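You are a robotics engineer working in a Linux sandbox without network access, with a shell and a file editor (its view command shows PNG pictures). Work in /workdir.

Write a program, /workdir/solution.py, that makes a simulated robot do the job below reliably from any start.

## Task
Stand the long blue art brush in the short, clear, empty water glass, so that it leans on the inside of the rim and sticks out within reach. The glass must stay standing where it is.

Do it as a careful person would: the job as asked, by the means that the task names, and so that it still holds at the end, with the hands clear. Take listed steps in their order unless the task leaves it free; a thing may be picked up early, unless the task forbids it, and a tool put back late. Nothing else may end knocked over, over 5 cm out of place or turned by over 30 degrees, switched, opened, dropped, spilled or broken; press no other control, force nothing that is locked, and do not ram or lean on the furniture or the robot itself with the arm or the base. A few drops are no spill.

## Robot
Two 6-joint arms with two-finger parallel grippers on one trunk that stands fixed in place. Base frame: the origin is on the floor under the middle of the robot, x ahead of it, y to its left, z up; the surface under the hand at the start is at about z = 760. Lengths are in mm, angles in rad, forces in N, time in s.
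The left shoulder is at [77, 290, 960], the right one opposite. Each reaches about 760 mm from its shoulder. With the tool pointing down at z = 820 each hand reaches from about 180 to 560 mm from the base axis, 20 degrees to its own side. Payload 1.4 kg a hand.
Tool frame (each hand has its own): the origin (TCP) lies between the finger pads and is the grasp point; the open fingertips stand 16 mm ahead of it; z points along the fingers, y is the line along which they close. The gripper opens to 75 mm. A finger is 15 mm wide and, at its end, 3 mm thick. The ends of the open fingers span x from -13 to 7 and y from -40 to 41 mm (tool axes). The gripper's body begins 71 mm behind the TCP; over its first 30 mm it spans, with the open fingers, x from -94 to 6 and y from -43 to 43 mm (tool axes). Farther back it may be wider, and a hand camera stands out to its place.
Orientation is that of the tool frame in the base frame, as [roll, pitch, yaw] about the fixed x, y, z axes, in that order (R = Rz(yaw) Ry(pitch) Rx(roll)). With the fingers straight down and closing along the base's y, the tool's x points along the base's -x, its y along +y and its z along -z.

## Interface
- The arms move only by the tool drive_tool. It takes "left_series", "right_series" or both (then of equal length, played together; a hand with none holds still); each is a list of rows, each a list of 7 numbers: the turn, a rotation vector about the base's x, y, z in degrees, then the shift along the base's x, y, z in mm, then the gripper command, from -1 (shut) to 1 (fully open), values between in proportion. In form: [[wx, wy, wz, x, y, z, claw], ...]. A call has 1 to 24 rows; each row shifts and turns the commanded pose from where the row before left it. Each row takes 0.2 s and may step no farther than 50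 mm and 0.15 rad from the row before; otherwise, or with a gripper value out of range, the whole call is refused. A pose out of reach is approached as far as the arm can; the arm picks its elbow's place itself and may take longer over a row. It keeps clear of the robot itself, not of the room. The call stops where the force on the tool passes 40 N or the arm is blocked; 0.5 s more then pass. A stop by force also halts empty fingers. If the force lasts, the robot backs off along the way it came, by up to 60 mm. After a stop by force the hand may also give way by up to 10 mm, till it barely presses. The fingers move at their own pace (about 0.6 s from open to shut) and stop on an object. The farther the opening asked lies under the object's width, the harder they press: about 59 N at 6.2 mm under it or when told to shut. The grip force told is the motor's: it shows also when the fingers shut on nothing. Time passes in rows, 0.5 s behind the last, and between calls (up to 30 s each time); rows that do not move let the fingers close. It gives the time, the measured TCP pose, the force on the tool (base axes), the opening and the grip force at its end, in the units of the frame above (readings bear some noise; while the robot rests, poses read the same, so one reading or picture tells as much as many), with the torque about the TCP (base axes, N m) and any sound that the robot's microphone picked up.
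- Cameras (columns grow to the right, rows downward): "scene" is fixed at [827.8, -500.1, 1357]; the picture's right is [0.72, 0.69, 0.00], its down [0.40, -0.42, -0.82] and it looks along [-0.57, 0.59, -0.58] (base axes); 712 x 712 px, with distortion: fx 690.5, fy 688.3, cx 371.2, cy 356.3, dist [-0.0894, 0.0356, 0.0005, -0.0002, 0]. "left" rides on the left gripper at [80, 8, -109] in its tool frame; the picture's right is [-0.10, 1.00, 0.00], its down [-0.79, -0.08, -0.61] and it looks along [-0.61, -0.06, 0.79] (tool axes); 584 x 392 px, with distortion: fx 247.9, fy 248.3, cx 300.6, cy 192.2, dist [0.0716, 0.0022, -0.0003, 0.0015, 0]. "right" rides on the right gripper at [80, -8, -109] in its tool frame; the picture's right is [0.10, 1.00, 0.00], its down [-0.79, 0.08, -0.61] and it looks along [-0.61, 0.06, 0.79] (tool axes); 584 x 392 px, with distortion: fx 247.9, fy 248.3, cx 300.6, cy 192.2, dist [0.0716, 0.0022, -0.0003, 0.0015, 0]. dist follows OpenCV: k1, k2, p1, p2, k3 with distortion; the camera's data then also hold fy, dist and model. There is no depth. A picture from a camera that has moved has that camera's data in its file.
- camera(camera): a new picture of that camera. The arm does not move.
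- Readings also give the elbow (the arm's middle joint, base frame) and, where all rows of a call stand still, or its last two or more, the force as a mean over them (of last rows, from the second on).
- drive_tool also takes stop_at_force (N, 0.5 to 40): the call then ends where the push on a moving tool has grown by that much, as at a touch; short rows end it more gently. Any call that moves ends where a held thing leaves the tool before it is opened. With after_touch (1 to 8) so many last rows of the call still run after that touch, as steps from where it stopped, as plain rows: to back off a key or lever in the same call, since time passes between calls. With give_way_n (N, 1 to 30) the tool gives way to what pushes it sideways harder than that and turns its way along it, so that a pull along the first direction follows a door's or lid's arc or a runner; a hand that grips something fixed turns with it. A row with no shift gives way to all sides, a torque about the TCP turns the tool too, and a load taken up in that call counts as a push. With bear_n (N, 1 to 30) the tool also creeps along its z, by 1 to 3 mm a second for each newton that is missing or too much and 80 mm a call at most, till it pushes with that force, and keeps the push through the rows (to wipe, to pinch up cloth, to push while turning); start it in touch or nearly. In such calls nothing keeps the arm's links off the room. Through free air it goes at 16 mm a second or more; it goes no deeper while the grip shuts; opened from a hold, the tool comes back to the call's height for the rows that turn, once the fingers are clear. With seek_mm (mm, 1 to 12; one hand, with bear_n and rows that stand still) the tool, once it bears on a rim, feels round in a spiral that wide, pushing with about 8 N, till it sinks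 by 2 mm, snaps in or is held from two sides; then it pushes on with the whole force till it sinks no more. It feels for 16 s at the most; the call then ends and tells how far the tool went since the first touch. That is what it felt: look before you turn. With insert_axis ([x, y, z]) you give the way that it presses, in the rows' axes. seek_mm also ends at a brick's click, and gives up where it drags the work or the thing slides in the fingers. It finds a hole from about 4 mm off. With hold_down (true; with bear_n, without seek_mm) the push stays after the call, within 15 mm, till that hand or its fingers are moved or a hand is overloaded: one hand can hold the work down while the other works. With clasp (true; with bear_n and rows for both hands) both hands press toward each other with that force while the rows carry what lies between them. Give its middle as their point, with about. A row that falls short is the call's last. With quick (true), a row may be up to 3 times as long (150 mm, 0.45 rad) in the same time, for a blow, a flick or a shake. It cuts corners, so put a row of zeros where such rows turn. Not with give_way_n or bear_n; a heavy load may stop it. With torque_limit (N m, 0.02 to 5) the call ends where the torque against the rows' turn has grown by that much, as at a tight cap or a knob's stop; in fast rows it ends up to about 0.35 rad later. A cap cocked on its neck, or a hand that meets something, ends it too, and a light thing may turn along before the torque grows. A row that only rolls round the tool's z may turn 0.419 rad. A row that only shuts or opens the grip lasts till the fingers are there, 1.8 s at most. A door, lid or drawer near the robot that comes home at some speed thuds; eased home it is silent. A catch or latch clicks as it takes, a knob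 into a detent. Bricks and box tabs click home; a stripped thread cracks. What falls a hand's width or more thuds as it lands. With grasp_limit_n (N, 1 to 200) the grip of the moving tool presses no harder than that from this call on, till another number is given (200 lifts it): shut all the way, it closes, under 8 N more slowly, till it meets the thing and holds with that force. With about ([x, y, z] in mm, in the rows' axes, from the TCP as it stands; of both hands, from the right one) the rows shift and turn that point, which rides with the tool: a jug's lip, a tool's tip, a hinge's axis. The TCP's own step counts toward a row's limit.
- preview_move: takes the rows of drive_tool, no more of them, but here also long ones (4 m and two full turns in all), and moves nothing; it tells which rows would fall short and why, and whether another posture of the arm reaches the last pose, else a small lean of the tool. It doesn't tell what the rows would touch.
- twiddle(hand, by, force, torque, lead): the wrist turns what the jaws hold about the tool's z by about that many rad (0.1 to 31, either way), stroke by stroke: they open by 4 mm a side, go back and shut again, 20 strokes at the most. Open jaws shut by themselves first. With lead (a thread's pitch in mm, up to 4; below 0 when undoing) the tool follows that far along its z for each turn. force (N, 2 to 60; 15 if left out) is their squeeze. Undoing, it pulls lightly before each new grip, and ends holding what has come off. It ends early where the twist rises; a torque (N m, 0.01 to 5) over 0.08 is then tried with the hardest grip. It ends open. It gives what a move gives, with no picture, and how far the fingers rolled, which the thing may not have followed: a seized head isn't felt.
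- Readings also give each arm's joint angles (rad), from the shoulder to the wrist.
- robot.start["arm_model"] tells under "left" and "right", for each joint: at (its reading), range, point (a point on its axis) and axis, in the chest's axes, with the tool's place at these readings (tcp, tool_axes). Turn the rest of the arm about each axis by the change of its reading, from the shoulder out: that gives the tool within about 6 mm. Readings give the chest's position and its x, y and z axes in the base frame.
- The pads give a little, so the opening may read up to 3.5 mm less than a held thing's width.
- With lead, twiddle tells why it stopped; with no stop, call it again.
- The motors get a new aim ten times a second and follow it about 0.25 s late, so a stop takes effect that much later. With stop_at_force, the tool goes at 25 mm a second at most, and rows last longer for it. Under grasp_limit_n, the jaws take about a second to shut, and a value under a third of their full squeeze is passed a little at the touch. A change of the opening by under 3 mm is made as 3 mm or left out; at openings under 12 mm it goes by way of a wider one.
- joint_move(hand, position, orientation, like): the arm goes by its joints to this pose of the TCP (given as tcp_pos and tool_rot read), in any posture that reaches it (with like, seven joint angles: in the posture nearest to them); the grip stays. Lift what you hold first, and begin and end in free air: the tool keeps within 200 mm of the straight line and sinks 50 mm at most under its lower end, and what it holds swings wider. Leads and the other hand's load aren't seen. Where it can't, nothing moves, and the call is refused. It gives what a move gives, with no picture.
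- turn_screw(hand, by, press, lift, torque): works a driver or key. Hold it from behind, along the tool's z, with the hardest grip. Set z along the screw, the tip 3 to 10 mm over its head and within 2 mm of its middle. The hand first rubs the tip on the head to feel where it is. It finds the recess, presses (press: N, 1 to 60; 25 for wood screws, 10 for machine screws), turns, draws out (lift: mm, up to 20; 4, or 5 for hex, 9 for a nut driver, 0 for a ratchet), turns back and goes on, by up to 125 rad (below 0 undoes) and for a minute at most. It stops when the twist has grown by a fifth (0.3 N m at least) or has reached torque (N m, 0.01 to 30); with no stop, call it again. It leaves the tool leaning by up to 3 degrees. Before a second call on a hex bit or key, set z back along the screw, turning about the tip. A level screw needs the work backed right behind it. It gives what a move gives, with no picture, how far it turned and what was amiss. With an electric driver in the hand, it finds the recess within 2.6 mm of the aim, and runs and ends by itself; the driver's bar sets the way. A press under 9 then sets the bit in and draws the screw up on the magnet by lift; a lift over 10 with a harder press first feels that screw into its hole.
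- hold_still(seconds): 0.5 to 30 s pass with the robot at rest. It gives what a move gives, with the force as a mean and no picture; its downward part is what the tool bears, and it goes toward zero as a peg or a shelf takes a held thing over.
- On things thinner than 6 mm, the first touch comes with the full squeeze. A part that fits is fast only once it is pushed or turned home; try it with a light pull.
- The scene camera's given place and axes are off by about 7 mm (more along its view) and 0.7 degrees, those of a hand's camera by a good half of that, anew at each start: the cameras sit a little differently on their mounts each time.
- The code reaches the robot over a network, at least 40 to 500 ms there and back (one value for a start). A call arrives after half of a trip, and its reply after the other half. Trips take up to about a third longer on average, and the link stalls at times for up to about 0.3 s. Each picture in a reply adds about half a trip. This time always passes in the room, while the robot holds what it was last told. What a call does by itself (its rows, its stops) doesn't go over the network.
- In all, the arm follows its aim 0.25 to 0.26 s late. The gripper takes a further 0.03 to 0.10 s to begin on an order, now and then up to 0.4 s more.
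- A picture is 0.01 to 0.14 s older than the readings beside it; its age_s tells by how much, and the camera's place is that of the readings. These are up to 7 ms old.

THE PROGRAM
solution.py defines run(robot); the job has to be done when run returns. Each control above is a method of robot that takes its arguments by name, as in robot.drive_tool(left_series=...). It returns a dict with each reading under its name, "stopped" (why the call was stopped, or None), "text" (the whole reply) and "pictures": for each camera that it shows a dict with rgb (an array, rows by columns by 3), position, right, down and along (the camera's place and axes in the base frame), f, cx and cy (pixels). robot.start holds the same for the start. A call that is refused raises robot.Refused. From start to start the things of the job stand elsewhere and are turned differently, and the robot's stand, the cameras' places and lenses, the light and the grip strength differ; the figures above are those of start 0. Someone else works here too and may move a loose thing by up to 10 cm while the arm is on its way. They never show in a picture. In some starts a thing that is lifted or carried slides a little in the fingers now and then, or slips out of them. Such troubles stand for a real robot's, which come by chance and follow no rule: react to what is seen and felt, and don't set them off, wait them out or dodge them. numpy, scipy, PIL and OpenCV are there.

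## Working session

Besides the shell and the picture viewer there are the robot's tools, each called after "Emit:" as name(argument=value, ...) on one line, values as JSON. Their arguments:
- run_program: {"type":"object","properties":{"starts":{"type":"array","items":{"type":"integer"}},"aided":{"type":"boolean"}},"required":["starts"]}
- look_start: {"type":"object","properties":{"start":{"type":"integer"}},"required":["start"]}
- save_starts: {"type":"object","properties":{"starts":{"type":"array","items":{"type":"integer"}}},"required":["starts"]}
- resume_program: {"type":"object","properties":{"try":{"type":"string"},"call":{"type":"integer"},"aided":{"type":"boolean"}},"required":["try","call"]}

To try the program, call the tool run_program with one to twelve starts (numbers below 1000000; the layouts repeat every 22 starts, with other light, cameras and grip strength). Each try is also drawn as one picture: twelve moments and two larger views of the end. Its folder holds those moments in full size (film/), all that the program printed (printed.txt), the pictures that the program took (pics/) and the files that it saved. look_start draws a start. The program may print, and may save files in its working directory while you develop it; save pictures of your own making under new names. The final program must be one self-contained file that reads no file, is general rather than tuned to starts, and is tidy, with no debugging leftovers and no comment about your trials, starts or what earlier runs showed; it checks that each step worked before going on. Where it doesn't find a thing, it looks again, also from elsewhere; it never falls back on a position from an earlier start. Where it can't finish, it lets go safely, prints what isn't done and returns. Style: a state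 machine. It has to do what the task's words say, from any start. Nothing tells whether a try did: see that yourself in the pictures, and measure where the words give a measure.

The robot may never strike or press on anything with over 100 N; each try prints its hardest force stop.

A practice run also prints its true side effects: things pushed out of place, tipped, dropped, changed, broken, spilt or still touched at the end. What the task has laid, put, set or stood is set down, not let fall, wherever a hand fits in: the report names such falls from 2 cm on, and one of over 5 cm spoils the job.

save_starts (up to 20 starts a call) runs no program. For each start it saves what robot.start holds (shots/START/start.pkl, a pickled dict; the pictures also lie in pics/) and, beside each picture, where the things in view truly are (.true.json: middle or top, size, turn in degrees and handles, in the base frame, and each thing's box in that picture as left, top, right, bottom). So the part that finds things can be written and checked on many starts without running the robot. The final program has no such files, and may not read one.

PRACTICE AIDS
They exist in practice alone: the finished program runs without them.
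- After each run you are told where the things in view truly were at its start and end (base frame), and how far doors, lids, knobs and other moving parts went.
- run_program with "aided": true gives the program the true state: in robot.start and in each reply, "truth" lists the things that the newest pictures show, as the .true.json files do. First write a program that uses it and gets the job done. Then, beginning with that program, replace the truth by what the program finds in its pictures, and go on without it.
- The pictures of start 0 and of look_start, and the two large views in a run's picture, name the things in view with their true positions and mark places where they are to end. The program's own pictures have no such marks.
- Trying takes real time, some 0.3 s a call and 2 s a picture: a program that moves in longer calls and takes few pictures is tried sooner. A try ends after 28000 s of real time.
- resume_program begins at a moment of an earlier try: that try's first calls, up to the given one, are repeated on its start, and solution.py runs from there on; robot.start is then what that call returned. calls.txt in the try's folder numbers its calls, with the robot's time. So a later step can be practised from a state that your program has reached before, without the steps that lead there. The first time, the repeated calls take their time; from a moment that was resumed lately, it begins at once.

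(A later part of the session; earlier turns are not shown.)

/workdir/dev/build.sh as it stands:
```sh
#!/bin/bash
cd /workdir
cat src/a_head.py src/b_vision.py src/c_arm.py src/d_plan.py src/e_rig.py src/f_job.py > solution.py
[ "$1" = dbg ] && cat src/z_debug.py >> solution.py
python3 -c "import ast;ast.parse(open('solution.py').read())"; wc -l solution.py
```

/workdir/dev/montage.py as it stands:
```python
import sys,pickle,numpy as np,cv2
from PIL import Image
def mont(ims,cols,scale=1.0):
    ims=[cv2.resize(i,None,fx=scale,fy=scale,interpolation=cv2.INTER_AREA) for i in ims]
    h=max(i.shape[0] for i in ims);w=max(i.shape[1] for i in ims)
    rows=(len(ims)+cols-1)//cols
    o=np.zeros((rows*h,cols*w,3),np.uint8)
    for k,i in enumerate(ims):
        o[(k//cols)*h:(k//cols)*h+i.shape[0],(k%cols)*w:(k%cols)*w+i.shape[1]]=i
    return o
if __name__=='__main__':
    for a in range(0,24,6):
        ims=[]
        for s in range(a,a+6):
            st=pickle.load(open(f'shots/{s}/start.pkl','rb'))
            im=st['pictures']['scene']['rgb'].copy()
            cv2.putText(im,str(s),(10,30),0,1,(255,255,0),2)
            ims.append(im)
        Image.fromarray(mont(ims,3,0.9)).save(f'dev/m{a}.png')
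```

```bash
cd /workdir && python3 - <<'E'
from PIL import Image, ImageDraw
d='runs/014_start223/pics/'
n=['008_left','015_left','019_left','028_left','034_left','047_left','051_left','059_left','064_scene']
W,H=584,392
im=Image.new('RGB',(W*3,H*3))
for i,k in enumerate(n):
    a=Image.open(d+k+'.png').convert('RGB')
    if 'scene' in k: a=a.crop((60,250,644,642))
    ImageDraw.Draw(a).text((5,5),k,fill=(255,0,0))
    im.paste(a,(i%3*W,i//3*H))
im.save('dev/m223.png')
E
dev/build.sh dbg
```

```text
1558 solution.py
```

View /workdir/dev/m223.png

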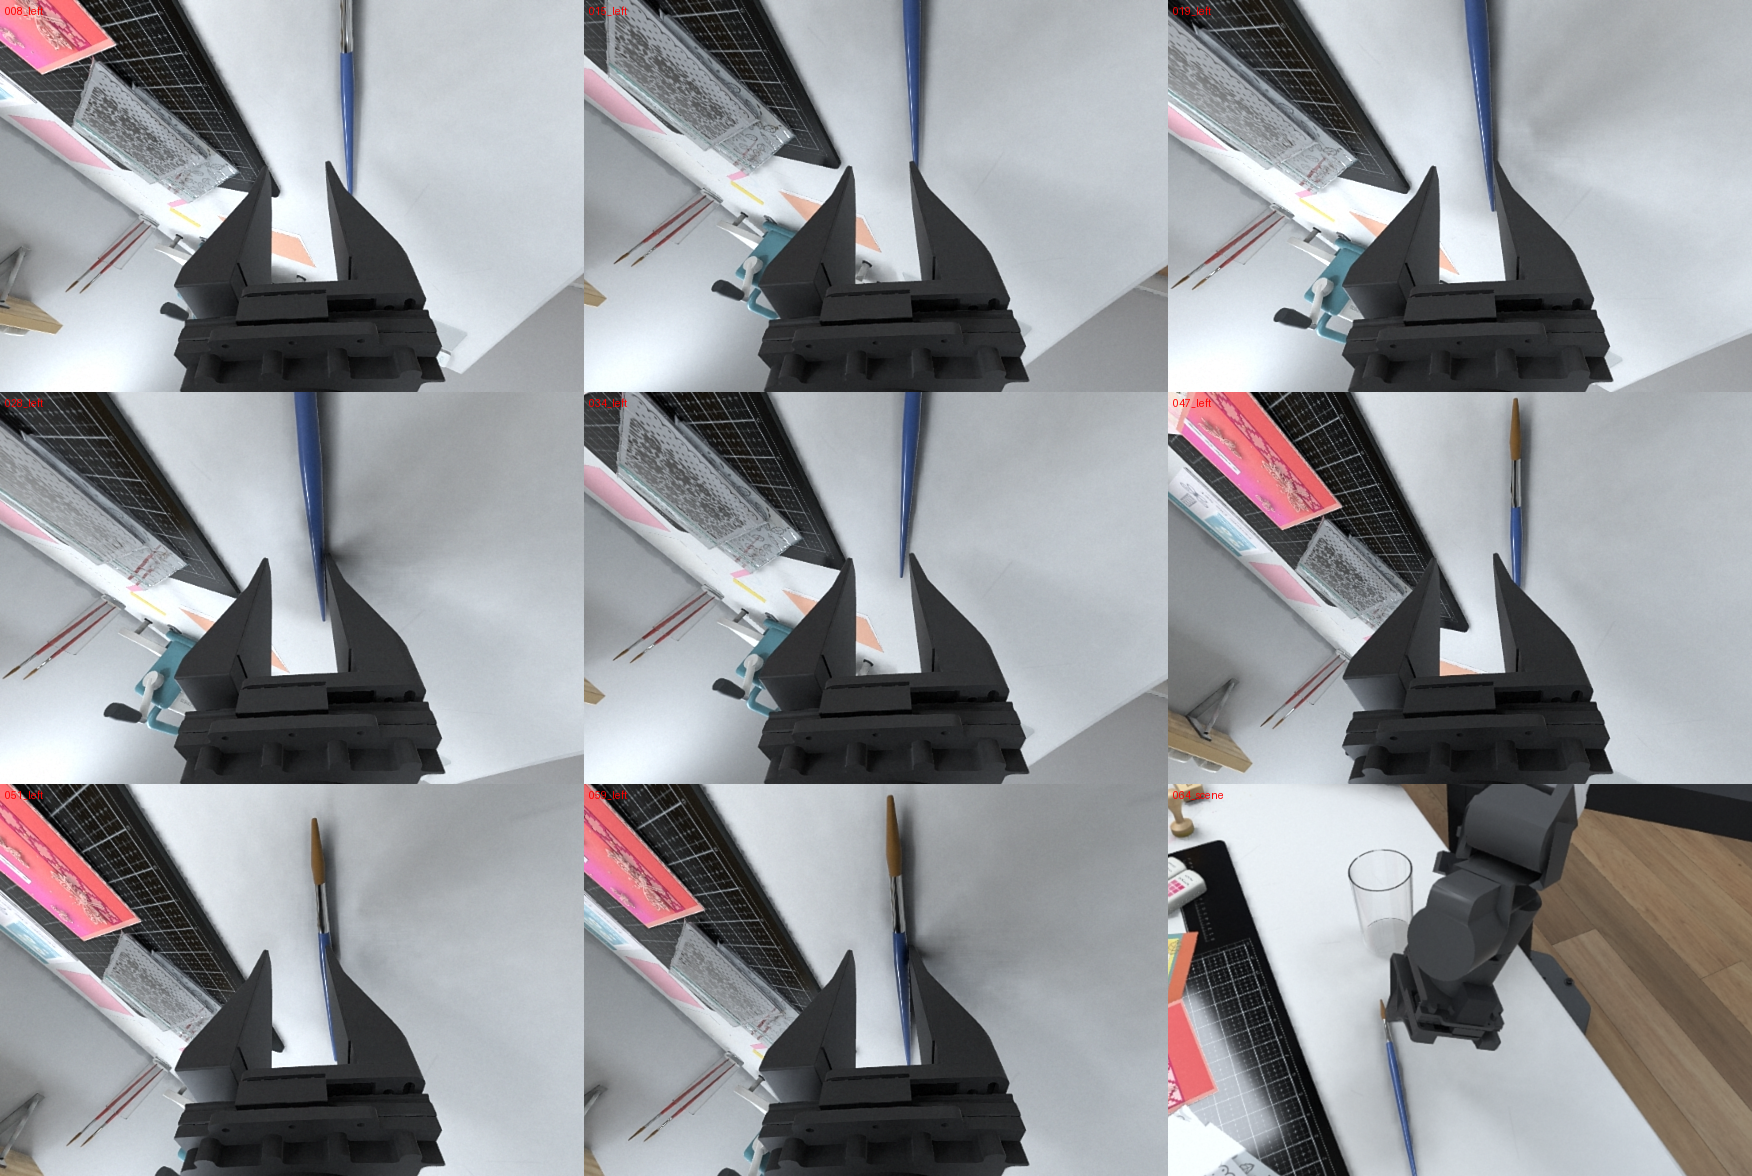

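Emit:
run_program(starts=[223], aided=true)

```text
start 223: the program ran to its end; ended at 345 s after 198 calls; force stops 0; side effects: none; picture: runs/015_start223/film.png
truly, at the start (base frame, mm): art brush middle [627.0, 128.0, 765.0], turned -142.0 degrees; water jar top [455.0, 6.0, 769.0], turned 116.0 degrees; brush water glass middle [455.0, 6.0, 815.0], turned 116.0 degrees; pink dye pad lid middle [483.0, -280.0, 778.0], turned -111.0 degrees; yellow blending tool middle [357.0, -364.0, 796.0], turned -135.0 degrees; pink dye ink pad middle [483.0, -280.0, 773.0], turned -111.0 degrees; coral dye pad lid middle [468.0, -318.0, 778.0], turned -111.0 degrees; coral dye ink pad middle [468.0, -318.0, 773.0], turned -111.0 degrees; wooden stamp middle [269.0, -417.0, 772.0], turned -127.0 degrees; pink blending tool middle [407.0, -414.0, 796.0], turned -135.0 degrees; orange card flap middle [608.0, -219.0, 768.0], turned to -0.0 degrees (shut 0.0, open 178.0); wooden stamp middle [325.0, -452.0, 772.0], turned -141.0 degrees
truly, at the end (base frame, mm): art brush middle [663.0, 74.0, 763.0], turned -126.0 degrees; water jar top [455.0, 6.0, 769.0], turned 116.0 degrees; brush water glass middle [455.0, 6.0, 815.0], turned 116.0 degrees; leaf folder flap middle [846.0, -12.0, 769.0], turned to -0.0 degrees (shut 0.0, open 178.0); leaf embossing folder middle [846.0, -12.0, 767.0], turned -104.0 degrees; dragonfly greeting card front middle [739.0, -175.0, 771.0], turned to -0.0 degrees (shut 0.0, open 178.0); dragonfly greeting card middle [739.0, -175.0, 769.0], turned -130.0 degrees; flower folder flap middle [844.0, -60.0, 774.0], turned to -0.0 degrees (shut 0.0, open 178.0); flower embossing folder middle [844.0, -60.0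, 772.0], turned -113.0 degrees; orange card flap middle [608.0, -219.0, 768.0], turned to -0.0 degrees (shut 0.0, open 178.0); glass craft mat middle [702.0, -210.0, 763.0], turned -135.0 degrees; leaf folder sleeve middle [876.0, -20.0, 768.0], turned -104.0 degrees; pink dye pad lid middle [483.0, -280.0, 778.0], turned -111.0 degrees; orange greeting card middle [629.0, -258.0, 767.0], turned -156.0 degrees; pink dye ink pad middle [483.0, -280.0, 773.0], turned -111.0 degrees; flower folder sleeve middle [873.0, -72.0, 773.0], turned -113.0 degrees
truly, parts that move: orange card flap turns from 0 (shut) to 178 (open) degrees: -0 at the start, -0 to -0 on the way, -0 at the end; dragonfly greeting card front turns from 0 (shut) to 178 (open) degrees: -0 at the start, -0 to -0 on the way, -0 at the end; pale pink greeting card front turns from 0 (shut) to 178 (open) degrees: -0 at the start, -0 to -0 on the way, -0 at the end; leaf folder flap turns from 0 (shut) to 178 (open) degrees: -0 at the start, -0 to -0 on the way, -0 at the end; flower folder flap turns from 0 (shut) to 178 (open) degrees: -0 at the start, -0 to -0 on the way, -0 at the end
survey
plan
post_lookout
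approach
  the brush is not where it was
survey
plan
post_lookout
approach
descend
  the brush is not under the hand
step_back
survey
plan
post_lookout
approach
descend
  the brush is not under the hand
step_back
survey
plan
post_lookout
approach
descend
  the brush is not under the hand
step_back
survey
plan
post_lookout
approach
descend
  the brush is not under the hand
step_back
survey
plan
post_lookout
approach
descend
  the brush is not under the hand
step_back
survey
plan
post_lookout
approach
descend
  the brush is not under the hand
step_back
survey
plan
post_lookout
approach
descend
  the brush is not under the hand
step_back
survey
plan
post_lookout
approach
plan
post_lookout
approach
plan
post_lookout
approach
descend
pinch
recover
  the brush is not in the fingers
step_back
survey
plan
post_lookout
  the free hand found no place from which it sees the glass
step_back
survey
plan
post_lookout
  the free hand found no place from which it sees the glass
step_back
survey
plan
post_lookout
  the free hand found no place from which it sees the glass
step_back
survey
plan
post_lookout
  the free hand found no place from which it sees the glass
step_back
survey
plan
post_lookout
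  the free hand found no place from which it sees the glass
step_back
survey
plan
post_lookout
  the free hand found no place from which it sees the glass
step_back
survey
plan
post_lookout
approach
descend
pinch
Not done: the brush is not known to stand in the glass; the free hand found no place from which it sees the glass.
```

```bash
cd /workdir && grep -v "seen \[" runs/015_start223/debug.txt | cut -c1-230 | head -150
```

```text
survey
     keys ['stopped', 'text', 'taken', 'truth', 'pictures']
     FIT mis 1.3 mid [647.  129.  764.6] d [7.2 4.1 0.1] dang 0.2 glass [473.9   8. ] corr [(array([ 0.3, -0.3,  0. ]), array([-0.6, -0.4, -8.1]))]
       TRUE [627.0, 128.0, 765.0] -142.0 0 [225.0, 9.0, 10.0] [760.0, 770.0] [455.0, 6.0] rel err [ 1.1 -1.  -0.4]
plan
     PLAN left Grasp(bristles_down=False, reach=146.0, camera_down=False, pitch=10, roll=26)
     keys ['stopped', 'text', 'taken', 'truth', 'pictures']
post_lookout
   #3 right rows 11 t 5.6 p [ 529.6 -156.4 1025.4] lag [-3.1  0.9  1.7] tw 0.008 st 46 F [-3.8, -1.2, -2.1] w 0.0  
approach
   #6 left rows 16 t 12.1 p [619.1 115.8 841.3] lag [1.7 3.1 6.2] tw 0.006 st 24 F [-11.0, 2.7, 0.1] w 34.4  
     FIT mis 5.1 mid [664.6  88.9 763.6] d [ 17.6 -40.1  -1.1] dang 10.1 glass [473.9   8. ] corr [(array([ 3.6, -3.5, -4. ]), array([0.9, 1. , 0.3])), (array([-0.3,  0.8, -0.1]), array([-3. ,  2.3,  7. ]))]
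       TRUE [656.0, 79.0, 764.0] -133.0 90 [225.0, 9.0, 10.0] [757.0, 771.0] [455.0, 6.0] rel err [-10.3   7.9  -0.4]
  the brush is not where it was
survey
     FIT mis 1.4 mid [675.1  80.3 764.7] d [6.8 4.6 0.2] dang 0.3 glass [474.    8.3] corr [(array([ 0.3, -0.3,  0. ]), array([-0.6, -0.4, -8.3]))]
       TRUE [656.0, 79.0, 764.0] -133.0 90 [225.0, 9.0, 10.0] [757.0, 771.0] [455.0, 6.0] rel err [ 0.2 -1.   0.7]
plan
     PLAN right Grasp(bristles_down=False, reach=184.0, camera_down=False, pitch=40, roll=14)
post_lookout
   #11 left rows 17 t 21.1 p [ 529.7  218.4 1057.4] lag [ 1.7 -2.6 -4.2] tw 0.007 st 34 F [8.6, -1.3, 4.8] w 0.0  
approach
   #14 right rows 13 t 27.2 p [618.8  21.7 839.7] lag [ 0.3 -3.   3.5] tw 0.006 st 14 F [5.9, 3.5, 0.4] w 34.0  
     FIT mis 0.7 mid [672.1  83.5 765.1] d [-3.   3.2  0.3] dang 0.3 glass [474.    8.3] corr [(array([-1.1, -1.1, -1. ]), array([ 0.2, -2.8, -1.5])), (array([ 0.4, -0.2, -0.1]), array([ 0.1,  2.5, -3.5]))]
       TRUE [656.0, 79.0, 764.0] -133.0 90 [225.0, 9.0, 10.0] [757.0, 771.0] [455.0, 6.0] rel err [-2.9  2.2  1.1]
descend
   #17 right rows 5 t 31.0 p [617.5  41.7 804.9] lag [ 1.  -2.   4.7] tw 0.008 st 9 F [-13.2, -9.0, 1.4] w 34.0  
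     FIT mis 0.7 mid [667.7  95.4 764.8] d [ 1.9  2.6 -1.1] dang 0.3 glass [474.    8.3] corr [(array([ 0.4, -0. , -0.3]), array([-1.2, -1.6, -2.4]))]
       TRUE [656.0, 79.0, 764.0] -133.0 90 [225.0, 9.0, 10.0] [757.0, 771.0] [455.0, 6.0] rel err [-7.3 14.1  0.8]
   #19 right rows 2 t 33.1 p [620.   45.7 795.5] lag [ 1.7 -0.4  5.7] tw 0.009 st 7 F [-12.8, -9.1, 1.9] w 34.0  
   #20 right rows 6 t 35.2 p [620.5  45.3 784.5] lag [ 3.   0.7 14.7] tw 0.013 st 9 F [-2.2, -1.2, 4.2] w 34.0  
   #21 right rows 3 t 36.8 p [620.4  45.6 784.4] lag [ 2.9  1.  19.6] tw 0.014 st 9 F [3.2, 2.2, 5.2] w 34.0  
   #22 right rows 2 t 38.1 p [620.4  45.4 785.2] lag [2.9 0.8 9.8] tw 0.018 st 9 F [4.4, 4.1, 1.7] w 34.0  
  the brush is not under the hand
step_back
   #24 right rows 4 t 40.6 p [609.   36.9 835.4] lag [-1.8 -2.2 -9.8] tw 0.015 st 14 F [13.3, 7.6, -0.6] w 34.0  
survey
     FIT mis 1.4 mid [675.1  80.4 764.7] d [6.8 4.6 0.2] dang 0.3 glass [474.    8.3] corr [(array([ 0.3, -0.3,  0. ]), array([-0.6, -0.4, -8.3]))]
       TRUE [656.0, 79.0, 764.0] -133.0 90 [225.0, 9.0, 10.0] [757.0, 771.0] [455.0, 6.0] rel err [ 0.1 -0.9  0.7]
plan
     PLAN left Grasp(bristles_down=False, reach=156.0, camera_down=False, pitch=40, roll=24)
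post_lookout
   #27 right rows 14 t 47.4 p [ 514.5 -191.5 1052.9] lag [ 2.1  1.3 -6.1] tw 0.017 st 31 F [-7.6, 0.6, -5.6] w 0.0  
approach
   #30 left rows 24 t 55.4 p [644.   51.2 841.9] lag [1.4 0.1 6.5] tw 0.015 st 18 F [-11.6, 6.6, 0.8] w 34.0  
     FIT mis 0.8 mid [670.1  78.1 764.7] d [-5.  -2.3 -0. ] dang 0.2 glass [474.    8.3] corr [(array([ 0.3, -1.9, -1.9]), array([ 1.4, -0. ,  1.2])), (array([ 0.2, -0.2,  0. ]), array([-0.9,  0.2, -3.2]))]
       TRUE [656.0, 79.0, 764.0] -133.0 90 [225.0, 9.0, 10.0] [757.0, 771.0] [455.0, 6.0] rel err [-4.9 -3.2  0.7]
     rim #32 scene ('0.47', array([-6.7, -4.2,  9. ]))
descend
   #33 left rows 5 t 59.2 p [630.5  51.6 799.6] lag [3.3 1.1 8.7] tw 0.013 st 29 F [-1.4, 1.4, 1.1] w 34.0  
     FIT mis 1.2 mid [663.1  85.  764.4] d [3.1 4.  5. ] dang 1.5 glass [474.    8.3] corr [(array([ 3.2, -2.3, -0.6]), array([-1.8, -2.4, -1.9]))]
       TRUE [656.0, 79.0, 764.0] -133.0 90 [225.0, 9.0, 10.0] [757.0, 771.0] [455.0, 6.0] rel err [-11.8   3.7   0.4]
   #35 left rows 3 t 61.5 p [627.   47.3 789.4] lag [ 4.5 -0.3  9.4] tw 0.017 st 33 F [0.3, 0.5, 1.8] w 34.0  
   #36 left rows 5 t 63.5 p [625.5  48.3 776.2] lag [ 4.2 -0.6 15.8] tw 0.016 st 35 F [2.0, -1.2, 3.1] w 34.0  
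   #37 left rows 3 t 65.0 p [625.8  48.8 776. ] lag [ 4.5 -0.1 20.6] tw 0.021 st 35 F [1.5, -0.8, 3.9] w 34.0  
   #38 left rows 2 t 66.4 p [626.   49.1 776.8] lag [4.7 0.2 9.8] tw 0.022 st 35 F [5.5, -4.5, 0.5] w 34.0  
  the brush is not under the hand
step_back
   #40 left rows 4 t 68.8 p [623.5  49.8 824.6] lag [ -2.5   0.7 -12.2] tw 0.017 st 28 F [2.4, -1.8, -1.7] w 34.0  
survey
     rim #41 scene ('0.44', array([-7. , -3.7,  9. ]))
     FIT mis 1.4 mid [675.1  80.4 764.7] d [6.8 4.5 0.2] dang 0.3 glass [474.    8.3] corr [(array([ 0.3, -0.3,  0. ]), array([-0.6, -0.4, -8.3]))]
       TRUE [656.0, 79.0, 764.0] -133.0 90 [225.0, 9.0, 10.0] [757.0, 771.0] [455.0, 6.0] rel err [ 0.1 -0.9  0.7]
plan
     PLAN left Grasp(bristles_down=False, reach=166.0, camera_down=False, pitch=40, roll=24)
post_lookout
   #43 right rows 5 t 73.4 p [ 465.7 -259.8 1099.8] lag [ 0.3  3.3 -3.9] tw 0.017 st 52 F [5.4, 1.0, 4.8] w 0.0  
     rim #45 scene ('0.42', array([-6.9, -3.9,  9. ]))
approach
   #46 left rows 21 t 80.9 p [639.8  39.7 845.5] lag [ 3.9 -3.9 10. ] tw 0.029 st 19 F [1.0, -0.4, 0.9] w 34.0  
     FIT mis 0.8 mid [670.6  78.9 764.8] d [-4.4 -1.4  0.1] dang 0.2 glass [474.    8.3] corr [(array([-0.2, -1.4, -2.1]), array([ 1.1, -0.5,  0.6])), (array([ 0.3, -0.2,  0. ]), array([-0.7,  0.6, -3.3]))]
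       TRUE [656.0, 79.0, 764.0] -133.0 90 [225.0, 9.0, 10.0] [757.0, 771.0] [455.0, 6.0] rel err [-4.3 -2.3  0.8]
     rim #48 scene ('0.52', array([-6.7, -4.2,  9. ]))
descend
   #49 left rows 6 t 84.9 p [622.8  49.2 797.7] lag [ 2.3 -1.2  8.9] tw 0.016 st 31 F [2.7, -1.7, 1.5] w 34.0  
     FIT mis 0.4 mid [661.7  85.  764.3] d [-0.5  0.3  3. ] dang 1.8 glass [474.    8.3] corr [(array([ 0. , -0.5, -0.5]), array([ 0.3, -0.2,  0.3]))]
       TRUE [656.0, 79.0, 764.0] -133.0 90 [225.0, 9.0, 10.0] [757.0, 771.0] [455.0, 6.0] rel err [-13.3   3.7   0.3]
   #51 left rows 2 t 87.0 p [622.2  48.7 787. ] lag [1.7 0.6 6.2] tw 0.011 st 29 F [-10.9, 7.6, 1.5] w 34.0  
   #52 left rows 5 t 88.9 p [623.5  46.4 776.5] lag [ 2.5  0.1 12.1] tw 0.010 st 30 F [-1.6, 2.3, 2.5] w 34.0  
   #53 left rows 3 t 90.5 p [623.8  46.7 776.2] lag [ 2.8  0.4 16.8] tw 0.009 st 30 F [-7.2, 4.7, 5.4] w 34.1  
   #54 left rows 2 t 91.8 p [623.8  46.6 776.7] lag [2.8 0.3 9.5] tw 0.009 st 30 F [-5.9, 4.4, 2.9] w 34.0  
  the brush is not under the hand
step_back
   #56 left rows 4 t 94.3 p [621.1  48.1 824. ] lag [ -2.7   1.5 -12.7] tw 0.024 st 23 F [-0.1, 0.5, -2.3] w 34.0  
survey
     rim #57 scene ('0.45', array([-6.9, -4. ,  9. ]))
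     FIT mis 1.4 mid [675.1  80.4 764.7] d [6.8 4.6 0.2] dang 0.3 glass [474.    8.3] corr [(array([ 0.3, -0.3,  0. ]), array([-0.6, -0.4, -8.3]))]
       TRUE [656.0, 79.0, 764.0] -133.0 90 [225.0, 9.0, 10.0] [757.0, 771.0] [455.0, 6.0] rel err [ 0.1 -0.9  0.7]
plan
     PLAN right Grasp(bristles_down=False, reach=184.0, camera_down=False, pitch=40, roll=14)
post_lookout
   #59 left rows 24 t 103.1 p [ 530.  219. 1057.] lag [ 2.  -2.  -4.6] tw 0.009 st 34 F [1.2, -1.5, -0.1] w 0.0  
approach
   #62 right rows 17 t 110.1 p [621.3  24.2 845. ] lag [ 2.9 -0.6  8.8] tw 0.012 st 14 F [9.4, 6.0, 0.8] w 34.0  
     FIT mis 0.8 mid [672.5  83.7 765. ] d [-2.6  3.4  0.3] dang 0.3 glass [474.    8.3] corr [(array([-1. , -1.2, -1. ]), array([-0. , -2.9, -1.5])), (array([ 0.4, -0.2, -0.1]), array([ 0.3,  2.6, -3.5]))]
       TRUE [656.0, 79.0, 764.0] -133.0 90 [225.0, 9.0, 10.0] [757.0, 771.0] [455.0, 6.0] rel err [-2.5  2.4  1. ]
descend
   #65 right rows 5 t 113.9 p [617.4  40.  804.4] lag [ 3.1 -1.1  9.8] tw 0.011 st 11 F [-13.0, -9.4, 1.0] w 34.0  
     FIT mis 0.6 mid [667.7  95.1 764.8] d [ 1.7  2.4 -0.7] dang 0.4 glass [474.    8.3] corr [(array([ 0.2,  0.1, -0.3]), array([-1.1, -1.5, -2.4]))]
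       TRUE [656.0, 79.0, 764.0] -133.0 90 [225.0, 9.0, 10.0] [757.0, 771.0] [455.0, 6.0] rel err [-7.3 13.9  0.8]
   #67 right rows 2 t 116.1 p [619.5  44.8 791.5] lag [ 3.  -0.5  6.6] tw 0.009 st 8 F [-1.1, -2.5, -0.3] w 34.0  
   #68 right rows 5 t 118.0 p [620.7  45.6 784.7] lag [ 4.   0.8 15.7] tw 0.017 st 10 F [2.1, 2.3, 4.6] w 34.0  
   #69 right rows 3 t 119.6 p [622.3  47.4 784.7] lag [ 5.6  2.6 20.7] tw 0.028 st 10 F [-1.9, -1.2, 3.0] w 34.0  
   #70 right rows 2 t 121.0 p [622.3  47.3 785.2] lag [5.6 2.5 9.5] tw 0.028 st 10 F [-5.1, -3.2, 1.3] w 34.0  
  the brush is not under the hand
step_back
   #72 right rows 4 t 123.5 p [613.5  40.4 835.9] lag [ 1.2 -0.4 -9.3] tw 0.009 st 14 F [-0.5, 0.4, -0.3] w 34.0  
survey
     FIT mis 1.4 mid [675.1  80.4 764.7] d [6.8 4.6 0.2] dang 0.3 glass [474.    8.3] corr [(array([ 0.3, -0.3,  0. ]), array([-0.6, -0.4, -8.3]))]
       TRUE [656.0, 79.0, 764.0] -133.0 90 [225.0, 9.0, 10.0] [757.0, 771.0] [455.0, 6.0] rel err [ 0.1 -0.9  0.7]
plan
     PLAN left Grasp(bristles_down=False, reach=156.0, camera_down=False, pitch=40, roll=24)
post_lookout
   #75 right rows 15 t 130.5 p [ 515.9 -191.8 1053.9] lag [ 3.5  1.  -5.1] tw 0.008 st 31 F [7.3, 0.8, 3.9] w 0.0  
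approach
   #78 left rows 24 t 139.0 p [643.9  50.3 846. ] lag [ 1.3 -0.8 10.6] tw 0.016 st 18 F [-8.4, 5.4, 0.4] w 34.0  
     FIT mis 1.0 mid [674.1  82.1 764.7] d [-1.   1.7  0. ] dang 0.4 glass [474.    8.3] corr [(array([ 1.7, -2.9, -1.6]), array([-0.9, -2.1,  1.4])), (array([ 0.3, -0.3, -0. ]), array([ 1. ,  2. , -3.5]))]
       TRUE [656.0, 79.0, 764.0] -133.0 90 [225.0, 9.0, 10.0] [757.0, 771.0] [455.0, 6.0] rel err [-0.9  0.8  0.7]
     rim #80 scene ('0.45', array([-6.6, -4.5,  9. ]))
descend
   #81 left rows 6 t 143.2 p [632.9  50.9 795.8] lag [ 3.5 -0.7 11. ] tw 0.015 st 28 F [1.1, -0.2, 1.1] w 34.0  
     FIT mis 1.1 mid [664.6  84.7 764.1] d [2.3 3.8 8.1] dang 3.2 glass [474.    8.3] corr [(array([ 2.9, -2.4, -0.7]), array([-1.3, -2.3, -1.8]))]
       TRUE [656.0, 79.0, 764.0] -133.0 90 [225.0, 9.0, 10.0] [757.0, 771.0] [455.0, 6.0] rel err [-10.3   3.5   0.1]
   #83 left rows 2 t 145.2 p [623.4  52.6 776.9] lag [ 0.4  2.2 -0.3] tw 0.004 st 34 F [2.6, -0.6, 0.5] w 34.0  
   #84 left rows 3 t 146.8 p [626.6  50.7 782.9] lag [ 0.6  3.3 -5.5] tw 0.011 st 33 F [10.2, -6.5, -2.0] w 34.0  
   #85 left rows 2 t 148.2 p [624.9  49.7 783. ] lag [ -0.9   3.4 -10.7] tw 0.017 st 34 F [7.2, -3.4, -2.4] w 34.0  
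   #86 left rows 4 t 149.9 p [628.3  47.2 783.5] lag [0.9 1.  3.6] tw 0.004 st 35 F [5.2, -3.2, 0.2] w 34.0  
   #87 left rows 3 t 151.5 p [630.   46.6 782.4] lag [2.6 0.4 7.5] tw 0.013 st 35 F [0.3, -0.8, 1.0] w 34.0  
  the brush is not under the hand
step_back
   #89 left rows 4 t 154.0 p [627.4  47.  832.6] lag [-2.6  0.4 -9.8] tw 0.020 st 28 F [-3.8, 2.6, -2.0] w 34.0  
survey
     rim #90 scene ('0.41', array([-6.9, -4. ,  9. ]))
     FIT mis 1.4 mid [675.1  80.4 764.7] d [6.8 4.6 0.2] dang 0.3 glass [474.    8.3] corr [(array([ 0.3, -0.3,  0. ]), array([-0.6, -0.4, -8.3]))]
       TRUE [656.0, 79.0, 764.0] -133.0 90 [225.0, 9.0, 10.0] [757.0, 771.0] [455.0, 6.0] rel err [ 0.1 -0.9  0.7]
plan
     PLAN left Grasp(bristles_down=False, reach=166.0, camera_down=False, pitch=40, roll=24)
post_lookout
   #92 right rows 5 t 159.1 p [ 468.1 -260.8 1099.9] lag [ 2.7  2.3 -3.8] tw 0.016 st 52 F [-1.6, 0.4, -2.5] w 0.0  
     rim #94 scene ('0.41', array([-6.8, -4.3,  9.1]))
approach
   #95 left rows 20 t 166.8 p [637.8  39.8 848.5] lag [ 1.9 -3.8 13. ] tw 0.025 st 19 F [0.8, -1.6, 0.9] w 34.0  
     FIT mis 0.8 mid [670.6  78.8 764.8] d [-4.5 -1.6  0.1] dang 0.2 glass [474.    8.3] corr [(array([-0.1, -1.5, -2.1]), array([ 1.1, -0.4,  0.7])), (array([ 0.2, -0.2,  0. ]), array([-0.7,  0.5, -3.3]))]
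       TRUE [656.0, 79.0, 764.0] -133.0 90 [225.0, 9.0, 10.0] [757.0, 771.0] [455.0, 6.0] rel err [-4.4 -2.5  0.8]
     rim #97 scene ('0.50', array([-7. , -3.8,  9. ]))
descend
   #98 left rows 6 t 171.0 p [623.3  49.2 793.1] lag [ 1.3 -0.5  7.5] tw 0.011 st 30 F [4.9, -3.4, 0.3] w 34.0  
   #99 left rows 2 t 172.3 p [623.2  48.5 792.2] lag [0.5 2.  1.1] tw 0.010 st 31 F [-1.6, 1.4, 0.1] w 34.0  
   #100 left rows 2 t 173.7 p [624.2  47.8 796.7] lag [ 0.8  3.9 -0.8] tw 0.010 st 30 F [-1.8, 2.4, -0.9] w 34.0  
     FIT mis 0.5 mid [661.3  84.3 764.2] d [-0.4  0.3  3.4] dang 1.8 glass [474.    8.3] corr [(array([ 0. , -0.4, -0.4]), array([ 0.3, -0.2,  0.2]))]
```

View /workdir/runs/015_start223/film.png

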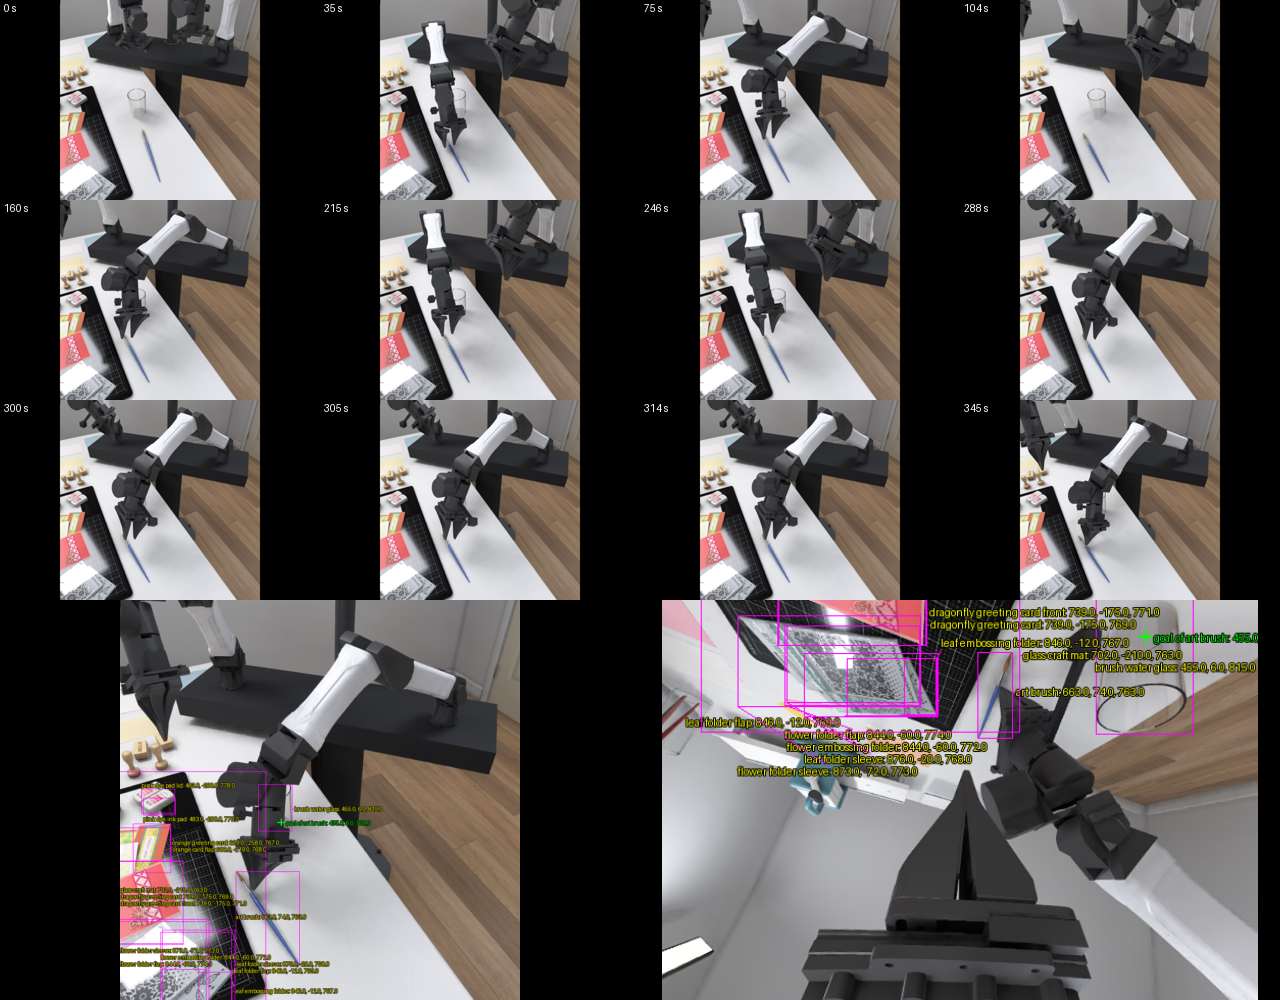

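```bash
cd /workdir && ls runs/015_start223/pics | grep png | grep -v scene | tr '\n' ' '; grep -v "seen \[" runs/015_start223/debug.txt | cut -c1-200 | tail -95 | grep -v "rim #"; ls dev; grep -h "PLAN" runs/0{06,07,08,09,10,11,12}*/debug.txt 2>/dev/null | sed 's/.*pitch=//' | sort | uniq -c | sort -k3 -t= | head -80
```

```text
000_left.png 000_right.png 004_right.png 008_left.png 014_left.png 017_right.png 021_right.png 027_right.png 033_right.png 038_left.png 041_left.png 047_left.png 053_right.png 057_left.png 060_left.png 066_left.png 073_left.png 077_right.png 080_right.png 086_right.png 091_right.png 095_left.png 098_left.png 105_left.png 110_right.png 113_left.png 118_left.png 125_left.png 130_left.png 133_right.png 136_right.png 141_right.png 147_right.png 150_left.png 154_left.png 157_right.png 161_right.png 164_left.png 169_left.png 177_left.png 182_left.png 185_left.png 188_left.png 191_left.png 194_left.png 197_left.png 200_left.png 201_right.png 204_right.png 208_left.png 211_left.png 217_left.png    #154 left rows 6 t 274.7 p [625.1  66.  777.4] lag [ 1.8  0.1 10.2] tw 0.015 st 38 F [-3.6, 1.9, 1.4] w 34.0  
   #155 left rows 3 t 276.2 p [625.   66.1 776. ] lag [ 1.7  0.2 13.8] tw 0.013 st 38 F [-1.5, 1.4, 4.1] w 34.0  
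   #156 left rows 2 t 277.6 p [625.   65.9 776.5] lag [1.7 0.  9.5] tw 0.013 st 38 F [1.2, 0.1, 0.6] w 34.0  
     FIT mis 0.2 mid [648.5  91.4 764.3] d [0.3 0.6 1.1] dang 0.5 glass [474.    8.3] corr [(array([-0.4,  0. , -0.3]), array([-0.3, -0.6,  0.6]))]
       TRUE [656.0, 79.0, 764.0] -133.0 90 [225.0, 9.0, 10.0] [757.0, 771.0] [455.0, 6.0] rel err [-26.4  10.1   0.3]
pinch
   #158 left rows 6 t 280.5 p [624.8  66.3 775.5] lag [1.5 0.4 8.5] tw 0.011 st 38 F [-3.1, 1.7, 1.2] w 0.0  
recover
   #159 left rows 3 t 282.3 p [626.   65.5 776.2] lag [ 2.7 -0.4  9.2] tw 0.018 st 38 F [-5.2, 2.3, 0.6] w 34.0  
  the brush is not in the fingers
step_back
   #160 left rows 4 t 284.0 p [624.   66.6 830.1] lag [-2.   1.1 -6.1] tw 0.011 st 31 F [6.9, -3.6, -1.9] w 34.0  
survey
     FIT mis 2.3 mid [672.5  76.3 764.8] d [7.  6.2 0.3] dang 0.4 glass [ 532.2 -339.9] corr [(array([ 0.2, -0.2,  0. ]), array([-0.2, -0.1, -3. ])), (array([0.6, 0.7, 0. ]), array([ 0. , -0. , -9.3])
       TRUE [657.0, 78.0, 764.0] -131.0 108 [225.0, 9.0, 10.0] [755.0, 773.0] [455.0, 6.0] rel err [-61.7 344.1   0.8]
plan
     PLAN right Grasp(bristles_down=False, reach=184.0, camera_down=False, pitch=40, roll=12)
post_lookout
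  the free hand found no place from which it sees the glass
step_back
survey
     FIT mis 2.3 mid [672.5  76.3 764.8] d [6.4 5.5 0.3] dang 0.4 glass [ 532.1 -340. ] corr [(array([ 0.2, -0.2,  0. ]), array([-0.2, -0.1, -3. ])), (array([0.6, 0.7, 0. ]), array([ 0. , -0. , -9.4])
       TRUE [657.0, 78.0, 764.0] -131.0 108 [225.0, 9.0, 10.0] [755.0, 773.0] [455.0, 6.0] rel err [-61.6 344.3   0.8]
plan
     PLAN right Grasp(bristles_down=False, reach=184.0, camera_down=False, pitch=40, roll=12)
post_lookout
  the free hand found no place from which it sees the glass
step_back
survey
     FIT mis 2.3 mid [672.5  76.3 764.8] d [7.  6.2 0.3] dang 0.4 glass [ 532.2 -340. ] corr [(array([ 0.2, -0.2,  0. ]), array([-0.2, -0.1, -3. ])), (array([0.6, 0.7, 0. ]), array([ 0. , -0. , -9.4])
       TRUE [657.0, 78.0, 764.0] -131.0 108 [225.0, 9.0, 10.0] [755.0, 773.0] [455.0, 6.0] rel err [-61.7 344.3   0.8]
plan
     PLAN right Grasp(bristles_down=False, reach=166.0, camera_down=False, pitch=40, roll=22)
post_lookout
  the free hand found no place from which it sees the glass
step_back
survey
     FIT mis 1.8 mid [672.5  76.3 764.8] d [7.  6.2 0.3] dang 0.4 glass [ 529.4 -358.9] corr [(array([ 0.2, -0.2,  0. ]), array([-0.2, -0.1, -3. ])), (array([0.1, 0.1, 0.1]), array([  0.1,   0.5, -10.
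       TRUE [657.0, 78.0, 764.0] -131.0 108 [225.0, 9.0, 10.0] [755.0, 773.0] [455.0, 6.0] rel err [-58.9 363.2   0.8]
plan
     PLAN right Grasp(bristles_down=False, reach=184.0, camera_down=False, pitch=40, roll=12)
post_lookout
  the free hand found no place from which it sees the glass
step_back
survey
     FIT mis 1.8 mid [672.5  76.3 764.8] d [7.  6.2 0.3] dang 0.4 glass [ 529.3 -359.3] corr [(array([ 0.2, -0.2,  0. ]), array([-0.2, -0.1, -3. ])), (array([0.1, 0.1, 0.1]), array([  0.1,   0.5, -10.
       TRUE [657.0, 78.0, 764.0] -131.0 108 [225.0, 9.0, 10.0] [755.0, 773.0] [455.0, 6.0] rel err [-58.8 363.5   0.8]
plan
     PLAN right Grasp(bristles_down=False, reach=166.0, camera_down=False, pitch=40, roll=22)
post_lookout
  the free hand found no place from which it sees the glass
step_back
survey
     FIT mis 1.8 mid [672.5  76.3 764.8] d [6.4 5.5 0.3] dang 0.4 glass [ 529.2 -359.5] corr [(array([ 0.2, -0.2,  0. ]), array([-0.2, -0.1, -3. ])), (array([0.1, 0.1, 0.1]), array([  0.1,   0.5, -10.
       TRUE [657.0, 78.0, 764.0] -131.0 108 [225.0, 9.0, 10.0] [755.0, 773.0] [455.0, 6.0] rel err [-58.6 363.8   0.8]
plan
     PLAN right Grasp(bristles_down=False, reach=184.0, camera_down=False, pitch=40, roll=12)
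post_lookout
  the free hand found no place from which it sees the glass
step_back
survey
     FIT mis 0.7 mid [672.5  76.3 764.8] d [6.4 5.5 0.3] dang 0.4 glass [453.7   9.7] corr [(array([ 0.2, -0.2,  0. ]), array([-0.2, -0.1, -3. ])), (array([ 0. ,  1.2, -0.1]), array([-0. , -0.3, -1.4]
       TRUE [657.0, 78.0, 764.0] -131.0 108 [225.0, 9.0, 10.0] [755.0, 773.0] [455.0, 6.0] rel err [16.9 -5.4  0.8]
plan
     PLAN left Grasp(bristles_down=False, reach=166.0, camera_down=False, pitch=30, roll=26)
post_lookout
   #183 right rows 9 t 317.4 p [ 542.  -141.2 1027.8] lag [-3.5 -1.3  4.1] tw 0.009 st 28 F [-12.3, -4.2, -6.8] w 0.0  
approach
   #186 left rows 24 t 326.5 p [ 662.1   45.3 1029.3] lag [ 28.    6.6 193.8] tw 0.619 st 19 F [3.5, -1.0, -0.3] w 34.0  
   #187 left rows 8 t 329.0 p [637.4  39.3 848.7] lag [ 3.3  0.6 13.2] tw 0.024 st 19 F [3.8, -1.7, 2.1] w 34.0  
     FIT mis 1.1 mid [674.1  80.2 764.6] d [ 1.6  3.9 -0.2] dang 0.3 glass [453.7   9.7] corr [(array([ 1.8, -3.2, -1.9]), array([-0.8, -2.1,  1.9])), (array([ 0.3, -0.2, -0. ]), array([ 0.7,  1.8, -2
       TRUE [657.0, 78.0, 764.0] -131.0 108 [225.0, 9.0, 10.0] [755.0, 773.0] [455.0, 6.0] rel err [18.5 -1.5  0.6]
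descend
   #190 left rows 6 t 333.2 p [624.2  40.9 792.8] lag [ 3.7  1.4 10.5] tw 0.007 st 30 F [-2.8, 1.8, 1.4] w 34.0  
     FIT mis 1.3 mid [663.9  83.6 764. ] d [3.  4.8 8.6] dang 3.4 glass [453.7   9.7] corr [(array([ 3.2, -2.5, -1. ]), array([-1.8, -2.9, -1.4]))]
       TRUE [657.0, 78.0, 764.0] -131.0 108 [225.0, 9.0, 10.0] [755.0, 773.0] [455.0, 6.0] rel err [8.3 1.9 0. ]
   #192 left rows 2 t 335.3 p [619.7  40.5 779.6] lag [3.2 2.3 1.1] tw 0.007 st 37 F [7.7, -4.0, 0.0] w 34.0  
   #193 left rows 2 t 336.6 p [618.3  40.  780.4] lag [ 1.3  2.7 -7.6] tw 0.013 st 36 F [6.6, -4.3, -2.0] w 34.0  
   #194 left rows 2 t 338.0 p [617.1  40.2 784. ] lag [ -1.8   3.3 -12.7] tw 0.028 st 36 F [-2.7, 2.2, -1.9] w 34.0  
   #195 left rows 4 t 339.8 p [622.9  37.  783.5] lag [0.9 0.7 0.8] tw 0.004 st 38 F [4.2, -2.1, -0.4] w 34.0  
   #196 left rows 3 t 341.3 p [623.6  36.5 783.2] lag [1.6 0.2 5.5] tw 0.005 st 38 F [2.6, -1.6, 0.5] w 34.0  
     FIT mis 1.2 mid [658.9  81.6 764.2] d [1.8 3.2 5.9] dang 4.1 glass [453.7   9.7] corr [(array([ 3.4, -2.1, -1.1]), array([-1.6, -3.1, -3.1]))]
       TRUE [657.0, 78.0, 764.0] -131.0 108 [225.0, 9.0, 10.0] [755.0, 773.0] [455.0, 6.0] rel err [ 3.3 -0.   0.2]
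pinch
   #198 left rows 6 t 344.4 p [622.6  36.2 780.8] lag [ 0.6 -0.1  3.1] tw 0.004 st 38 F [0.1, 0.1, 0.2] w 0.0  
Not done: the brush is not known to stand in the glass; the free hand found no place from which it sees the glass.
a.png
b.png
build.sh
kin.py
kin0.py
kin2.py
look1.py
m0.png
m12.png
m18.png
m223.png
m6.png
margins.py
montage.py
replay.py
src_v1
src_v2
src_v3
src_v4
states.sh
t2.py
t3.py
t4.py
t5.py
t6.py
t7.py
t8.py
t9.py
t_plan.py
t_plan2.py
t_vis.py
      1 -15, roll=10)
      1 -15, roll=12)
      1 -15, roll=2)
      1 -15, roll=4)
      1 0, roll=-2)
      1 0, roll=-6)
      1 0, roll=14)
      1 0, roll=16)
      1 0, roll=2)
      1 0, roll=20)
      1 0, roll=4)
      1 0, roll=6)
      1 10, roll=-8)
      1 10, roll=0)
      1 10, roll=2)
      1 10, roll=20)
      1 10, roll=22)
      1 20, roll=-12)
      1 20, roll=-28)
      1 20, roll=-4)
      1 20, roll=-8)
      1 30, roll=-10)
      1 30, roll=10)
      1 30, roll=8)
      1 40, roll=-4)
      1 40, roll=0)
      2 20, roll=-18)
      3 20, roll=4)
      3 30, roll=12)
      4 0, roll=-4)
      4 0, roll=0)
      4 20, roll=-2)
      5 30, roll=0)
     14 20, roll=0)
```

```bash
cd /workdir && python3 - <<'E'
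from PIL import Image, ImageDraw
d='runs/015_start223/pics/'
n=['021_right','027_right','041_left','047_left','066_left','177_left','182_left','194_left','217_left']
W,H=584,392
im=Image.new('RGB',(W*3,H*3))
for i,k in enumerate(n):
    a=Image.open(d+k+'.png').convert('RGB')
    ImageDraw.Draw(a).text((5,5),k,fill=(255,0,0))
    im.paste(a,(i%3*W,i//3*H))
im.save('dev/m223b.png')
E
cat dev/replay.py; cat dev/t_plan2.py; cat dev/t_vis.py; ls shots | tr '\n' ' '
```

```text
import sys,glob,json,pickle;sys.path.insert(0,'/workdir/dev')
from PIL import Image
from montage import mont
exec(''.join(open(f'/workdir/src/{n}.py').read() for n in('a_head','b_vision','c_arm','d_plan','e_rig','f_job')))
np.set_printoptions(precision=1,suppress=True,linewidth=190)
class Run:
    def __init__(s,d):
        d=str(d).split(':');s.d=glob.glob(f'/workdir/runs/{int(d[0]):03d}_start'+(d[1] if len(d)>1 else '*'))[0];s.log=pickle.load(open(s.d+'/log.pkl','rb'))
        files=[f for f in sorted(glob.glob(s.d+'/pics/*.png')) if '/000_' not in f]
        s.views={e[1]:(e,f) for e,f in zip([e for e in s.log if e[0]=='view'],files)}
    def view(s,n):
        e,f=s.views[n];pic=dict(e[2]);pic['rgb']=np.array(Image.open(f).convert('RGB'))
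        v=View(pic,e[3],e[4]);v.rgb=pic['rgb'];v.truth=e[5];v.n=n;return v
    def calls(s,kind,n): return [e[2:] for e in s.log if e[0]==kind and e[1]==n]
def draw(v,pts,col,im,k,r=1):
    for p in v.project(np.asarray(pts,float).reshape(-1,3)): cv2.circle(im,tuple(np.rint((p+.5)*k-.5).astype(int)),r,col,-1)
def picture(R,n,k=2,crop=None):
    v=R.view(n);im=cv2.resize(v.rgb,None,fx=k,fy=k,interpolation=cv2.INTER_CUBIC)
    for (g,) in R.calls('see_rim',n)[-1:]:
        r=see_rim(v,g)
        if r: draw(v,r.ring,(255,0,0),im,k)
    for g,a,kw in R.calls('see_brush',n)[:1]:
        g=Brush(*g);draw(v,along(g,np.arange(0,226,15.)),(255,255,0),im,k)
        b=see_brush(v,g,*a,**kw)
        if b:
            for pl,m in zip(HANDLE_ENDS,b.ends): draw(v,v.origin+100*m,(0,255,0) if pl in b.marks else (255,128,0),im,k,3)
    if crop:
        c=v.project(np.array(crop,float));h=330
        im=cv2.getRectSubPix(im,(2*h,2*h),tuple(map(float,np.clip(c*k,h,v.size*k-h))))
    cv2.putText(im,str(n),(5,25),0,.8,(255,0,255),2)
    return im
if __name__=='__main__':
    R=Run(sys.argv[1]);Image.fromarray(mont([picture(R,int(n),float(sys.argv[2])) for n in sys.argv[3:]],2)).save('/workdir/dev/a.png')
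import sys,time;sys.path.insert(0,'dev')
from kin import truth,load
exec(''.join(open(f'src/{n}.py').read() for n in('a_head','b_vision','c_arm','d_plan')))
np.set_printoptions(precision=0,suppress=True,linewidth=170)
rng=np.random.default_rng(int(sys.argv[1]))
n=bad=0
for s in list(range(22))*2:
    st=load(s);T=truth(s)
    arms=[Arm(h,st) for h in('left','right')]
    P0={a:Pose(np.array(st[a.side+'_tcp_pos']),Rotation.from_euler('xyz',st[a.side+'_tool_rot']).as_matrix()) for a in arms}
    G=np.array(T['brush water glass']['centre']);G[2]=870
    b=T['art brush']
    while True:
        u=heading(np.radians(b['yaw']+rng.uniform(-25,25)));B=Brush(np.array(b['centre'])+heading(rng.uniform(0,7))*rng.uniform(40,100)-u*112.5,u)
        if glass_gap(brush_spheres(B),G)>15: break
    eye=st['pictures']['scene']['position']
    r=plan_job(arms,B,G,eye,Counter());n+=1
    if r is None: bad+=1;print(s,'NONE',G,along(B,112.),np.degrees(np.arctan2(u[1],u[0])).round(),glass_gap(brush_spheres(B),G).round());continue
    arm,g,R=r
    pose=grasp_pose(B,g);held=to_tool(pose,B)
    fin=insertion_pose(R,held,g,G,GLASS_DEPTH);ent=insertion_pose(R,held,g,G,APPROACH_DEPTH)
    other=arms[1] if arm is arms[0] else arms[0]
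    c=st['pictures'][other.side];P=P0[other]
    mount=Pose((c['position']-P.p)@P.R,P.R.T@np.stack([c['right'],c['down'],c['along']],1))
    sights=[(arm.spheres(p,9.),pts) for p,pts in sight_points(R,held,g,G)]
    obs=[arm.spheres(p,34.) for p in (ent,fin,pose,hover_pose(arm,pose),P0[arm])]+[standing_zone(G),carried(ent,swing_spheres(held,g))]
    L=plan_lookouts(other,mount,G,np.concatenate(obs),sights,View(st['pictures']['scene'],np.concatenate([a.spheres(P0[a],75.) for a in arms])))
    if len(L)<4: bad+=not L;print(s,'LOOKOUTS',len(L),arm.side,g[:3],fin.p,G,pose.p)
print(n,bad)
import sys,time;sys.path.insert(0,'dev')
from kin import truth,load
exec(open('src/a_head.py').read()+open('src/b_vision.py').read())
np.set_printoptions(precision=1,suppress=True,linewidth=170)
NOS=np.array([[0,0,-1e4,1.]])
for s in range(40):
    st=load(s);T=truth(s);t0=time.time()
    v=View(st['pictures']['scene'],NOS)
    G=np.array(T['brush water glass']['centre']);G[2]=870
    b=T['art brush'];u=heading(np.radians(b['yaw']));B=Brush(np.array(b['centre'])-u*112.5,u)
    rim=search_rim(v);t1=time.time();f=search_brush(v);t2=time.time()
    if rim is None or f is None: print(s,'MISS',rim is None,f is None);continue
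    fit=Fit([Sighting(v,f[1],rim)],f[0],rim_centre(rim).astype(float),Doubt(40,.3,40))
    print(s,'cover %.2f'%rim.cover,'raw',rim_centre(rim)-G,'dG',fit.glass-G,'dB',along(fit.brush,112.5)-along(B,112.5),'ang %.1f'%np.degrees(angle_between(fit.brush.axis,u)),'like %.2f'%likeness(v,f[0]),list(f[1].marks),'mis %.1f'%fit.misfit,'t %.1f %.1f %.1f'%(t1-t0,t2-t1,time.time()-t2))
0 1 10 11 12 13 14 15 16 17 18 19 2 20 21 22 23 24 25 26 27 28 29 3 30 31 32 33 34 35 36 37 38 39 4 5 6 7 8 9 
```

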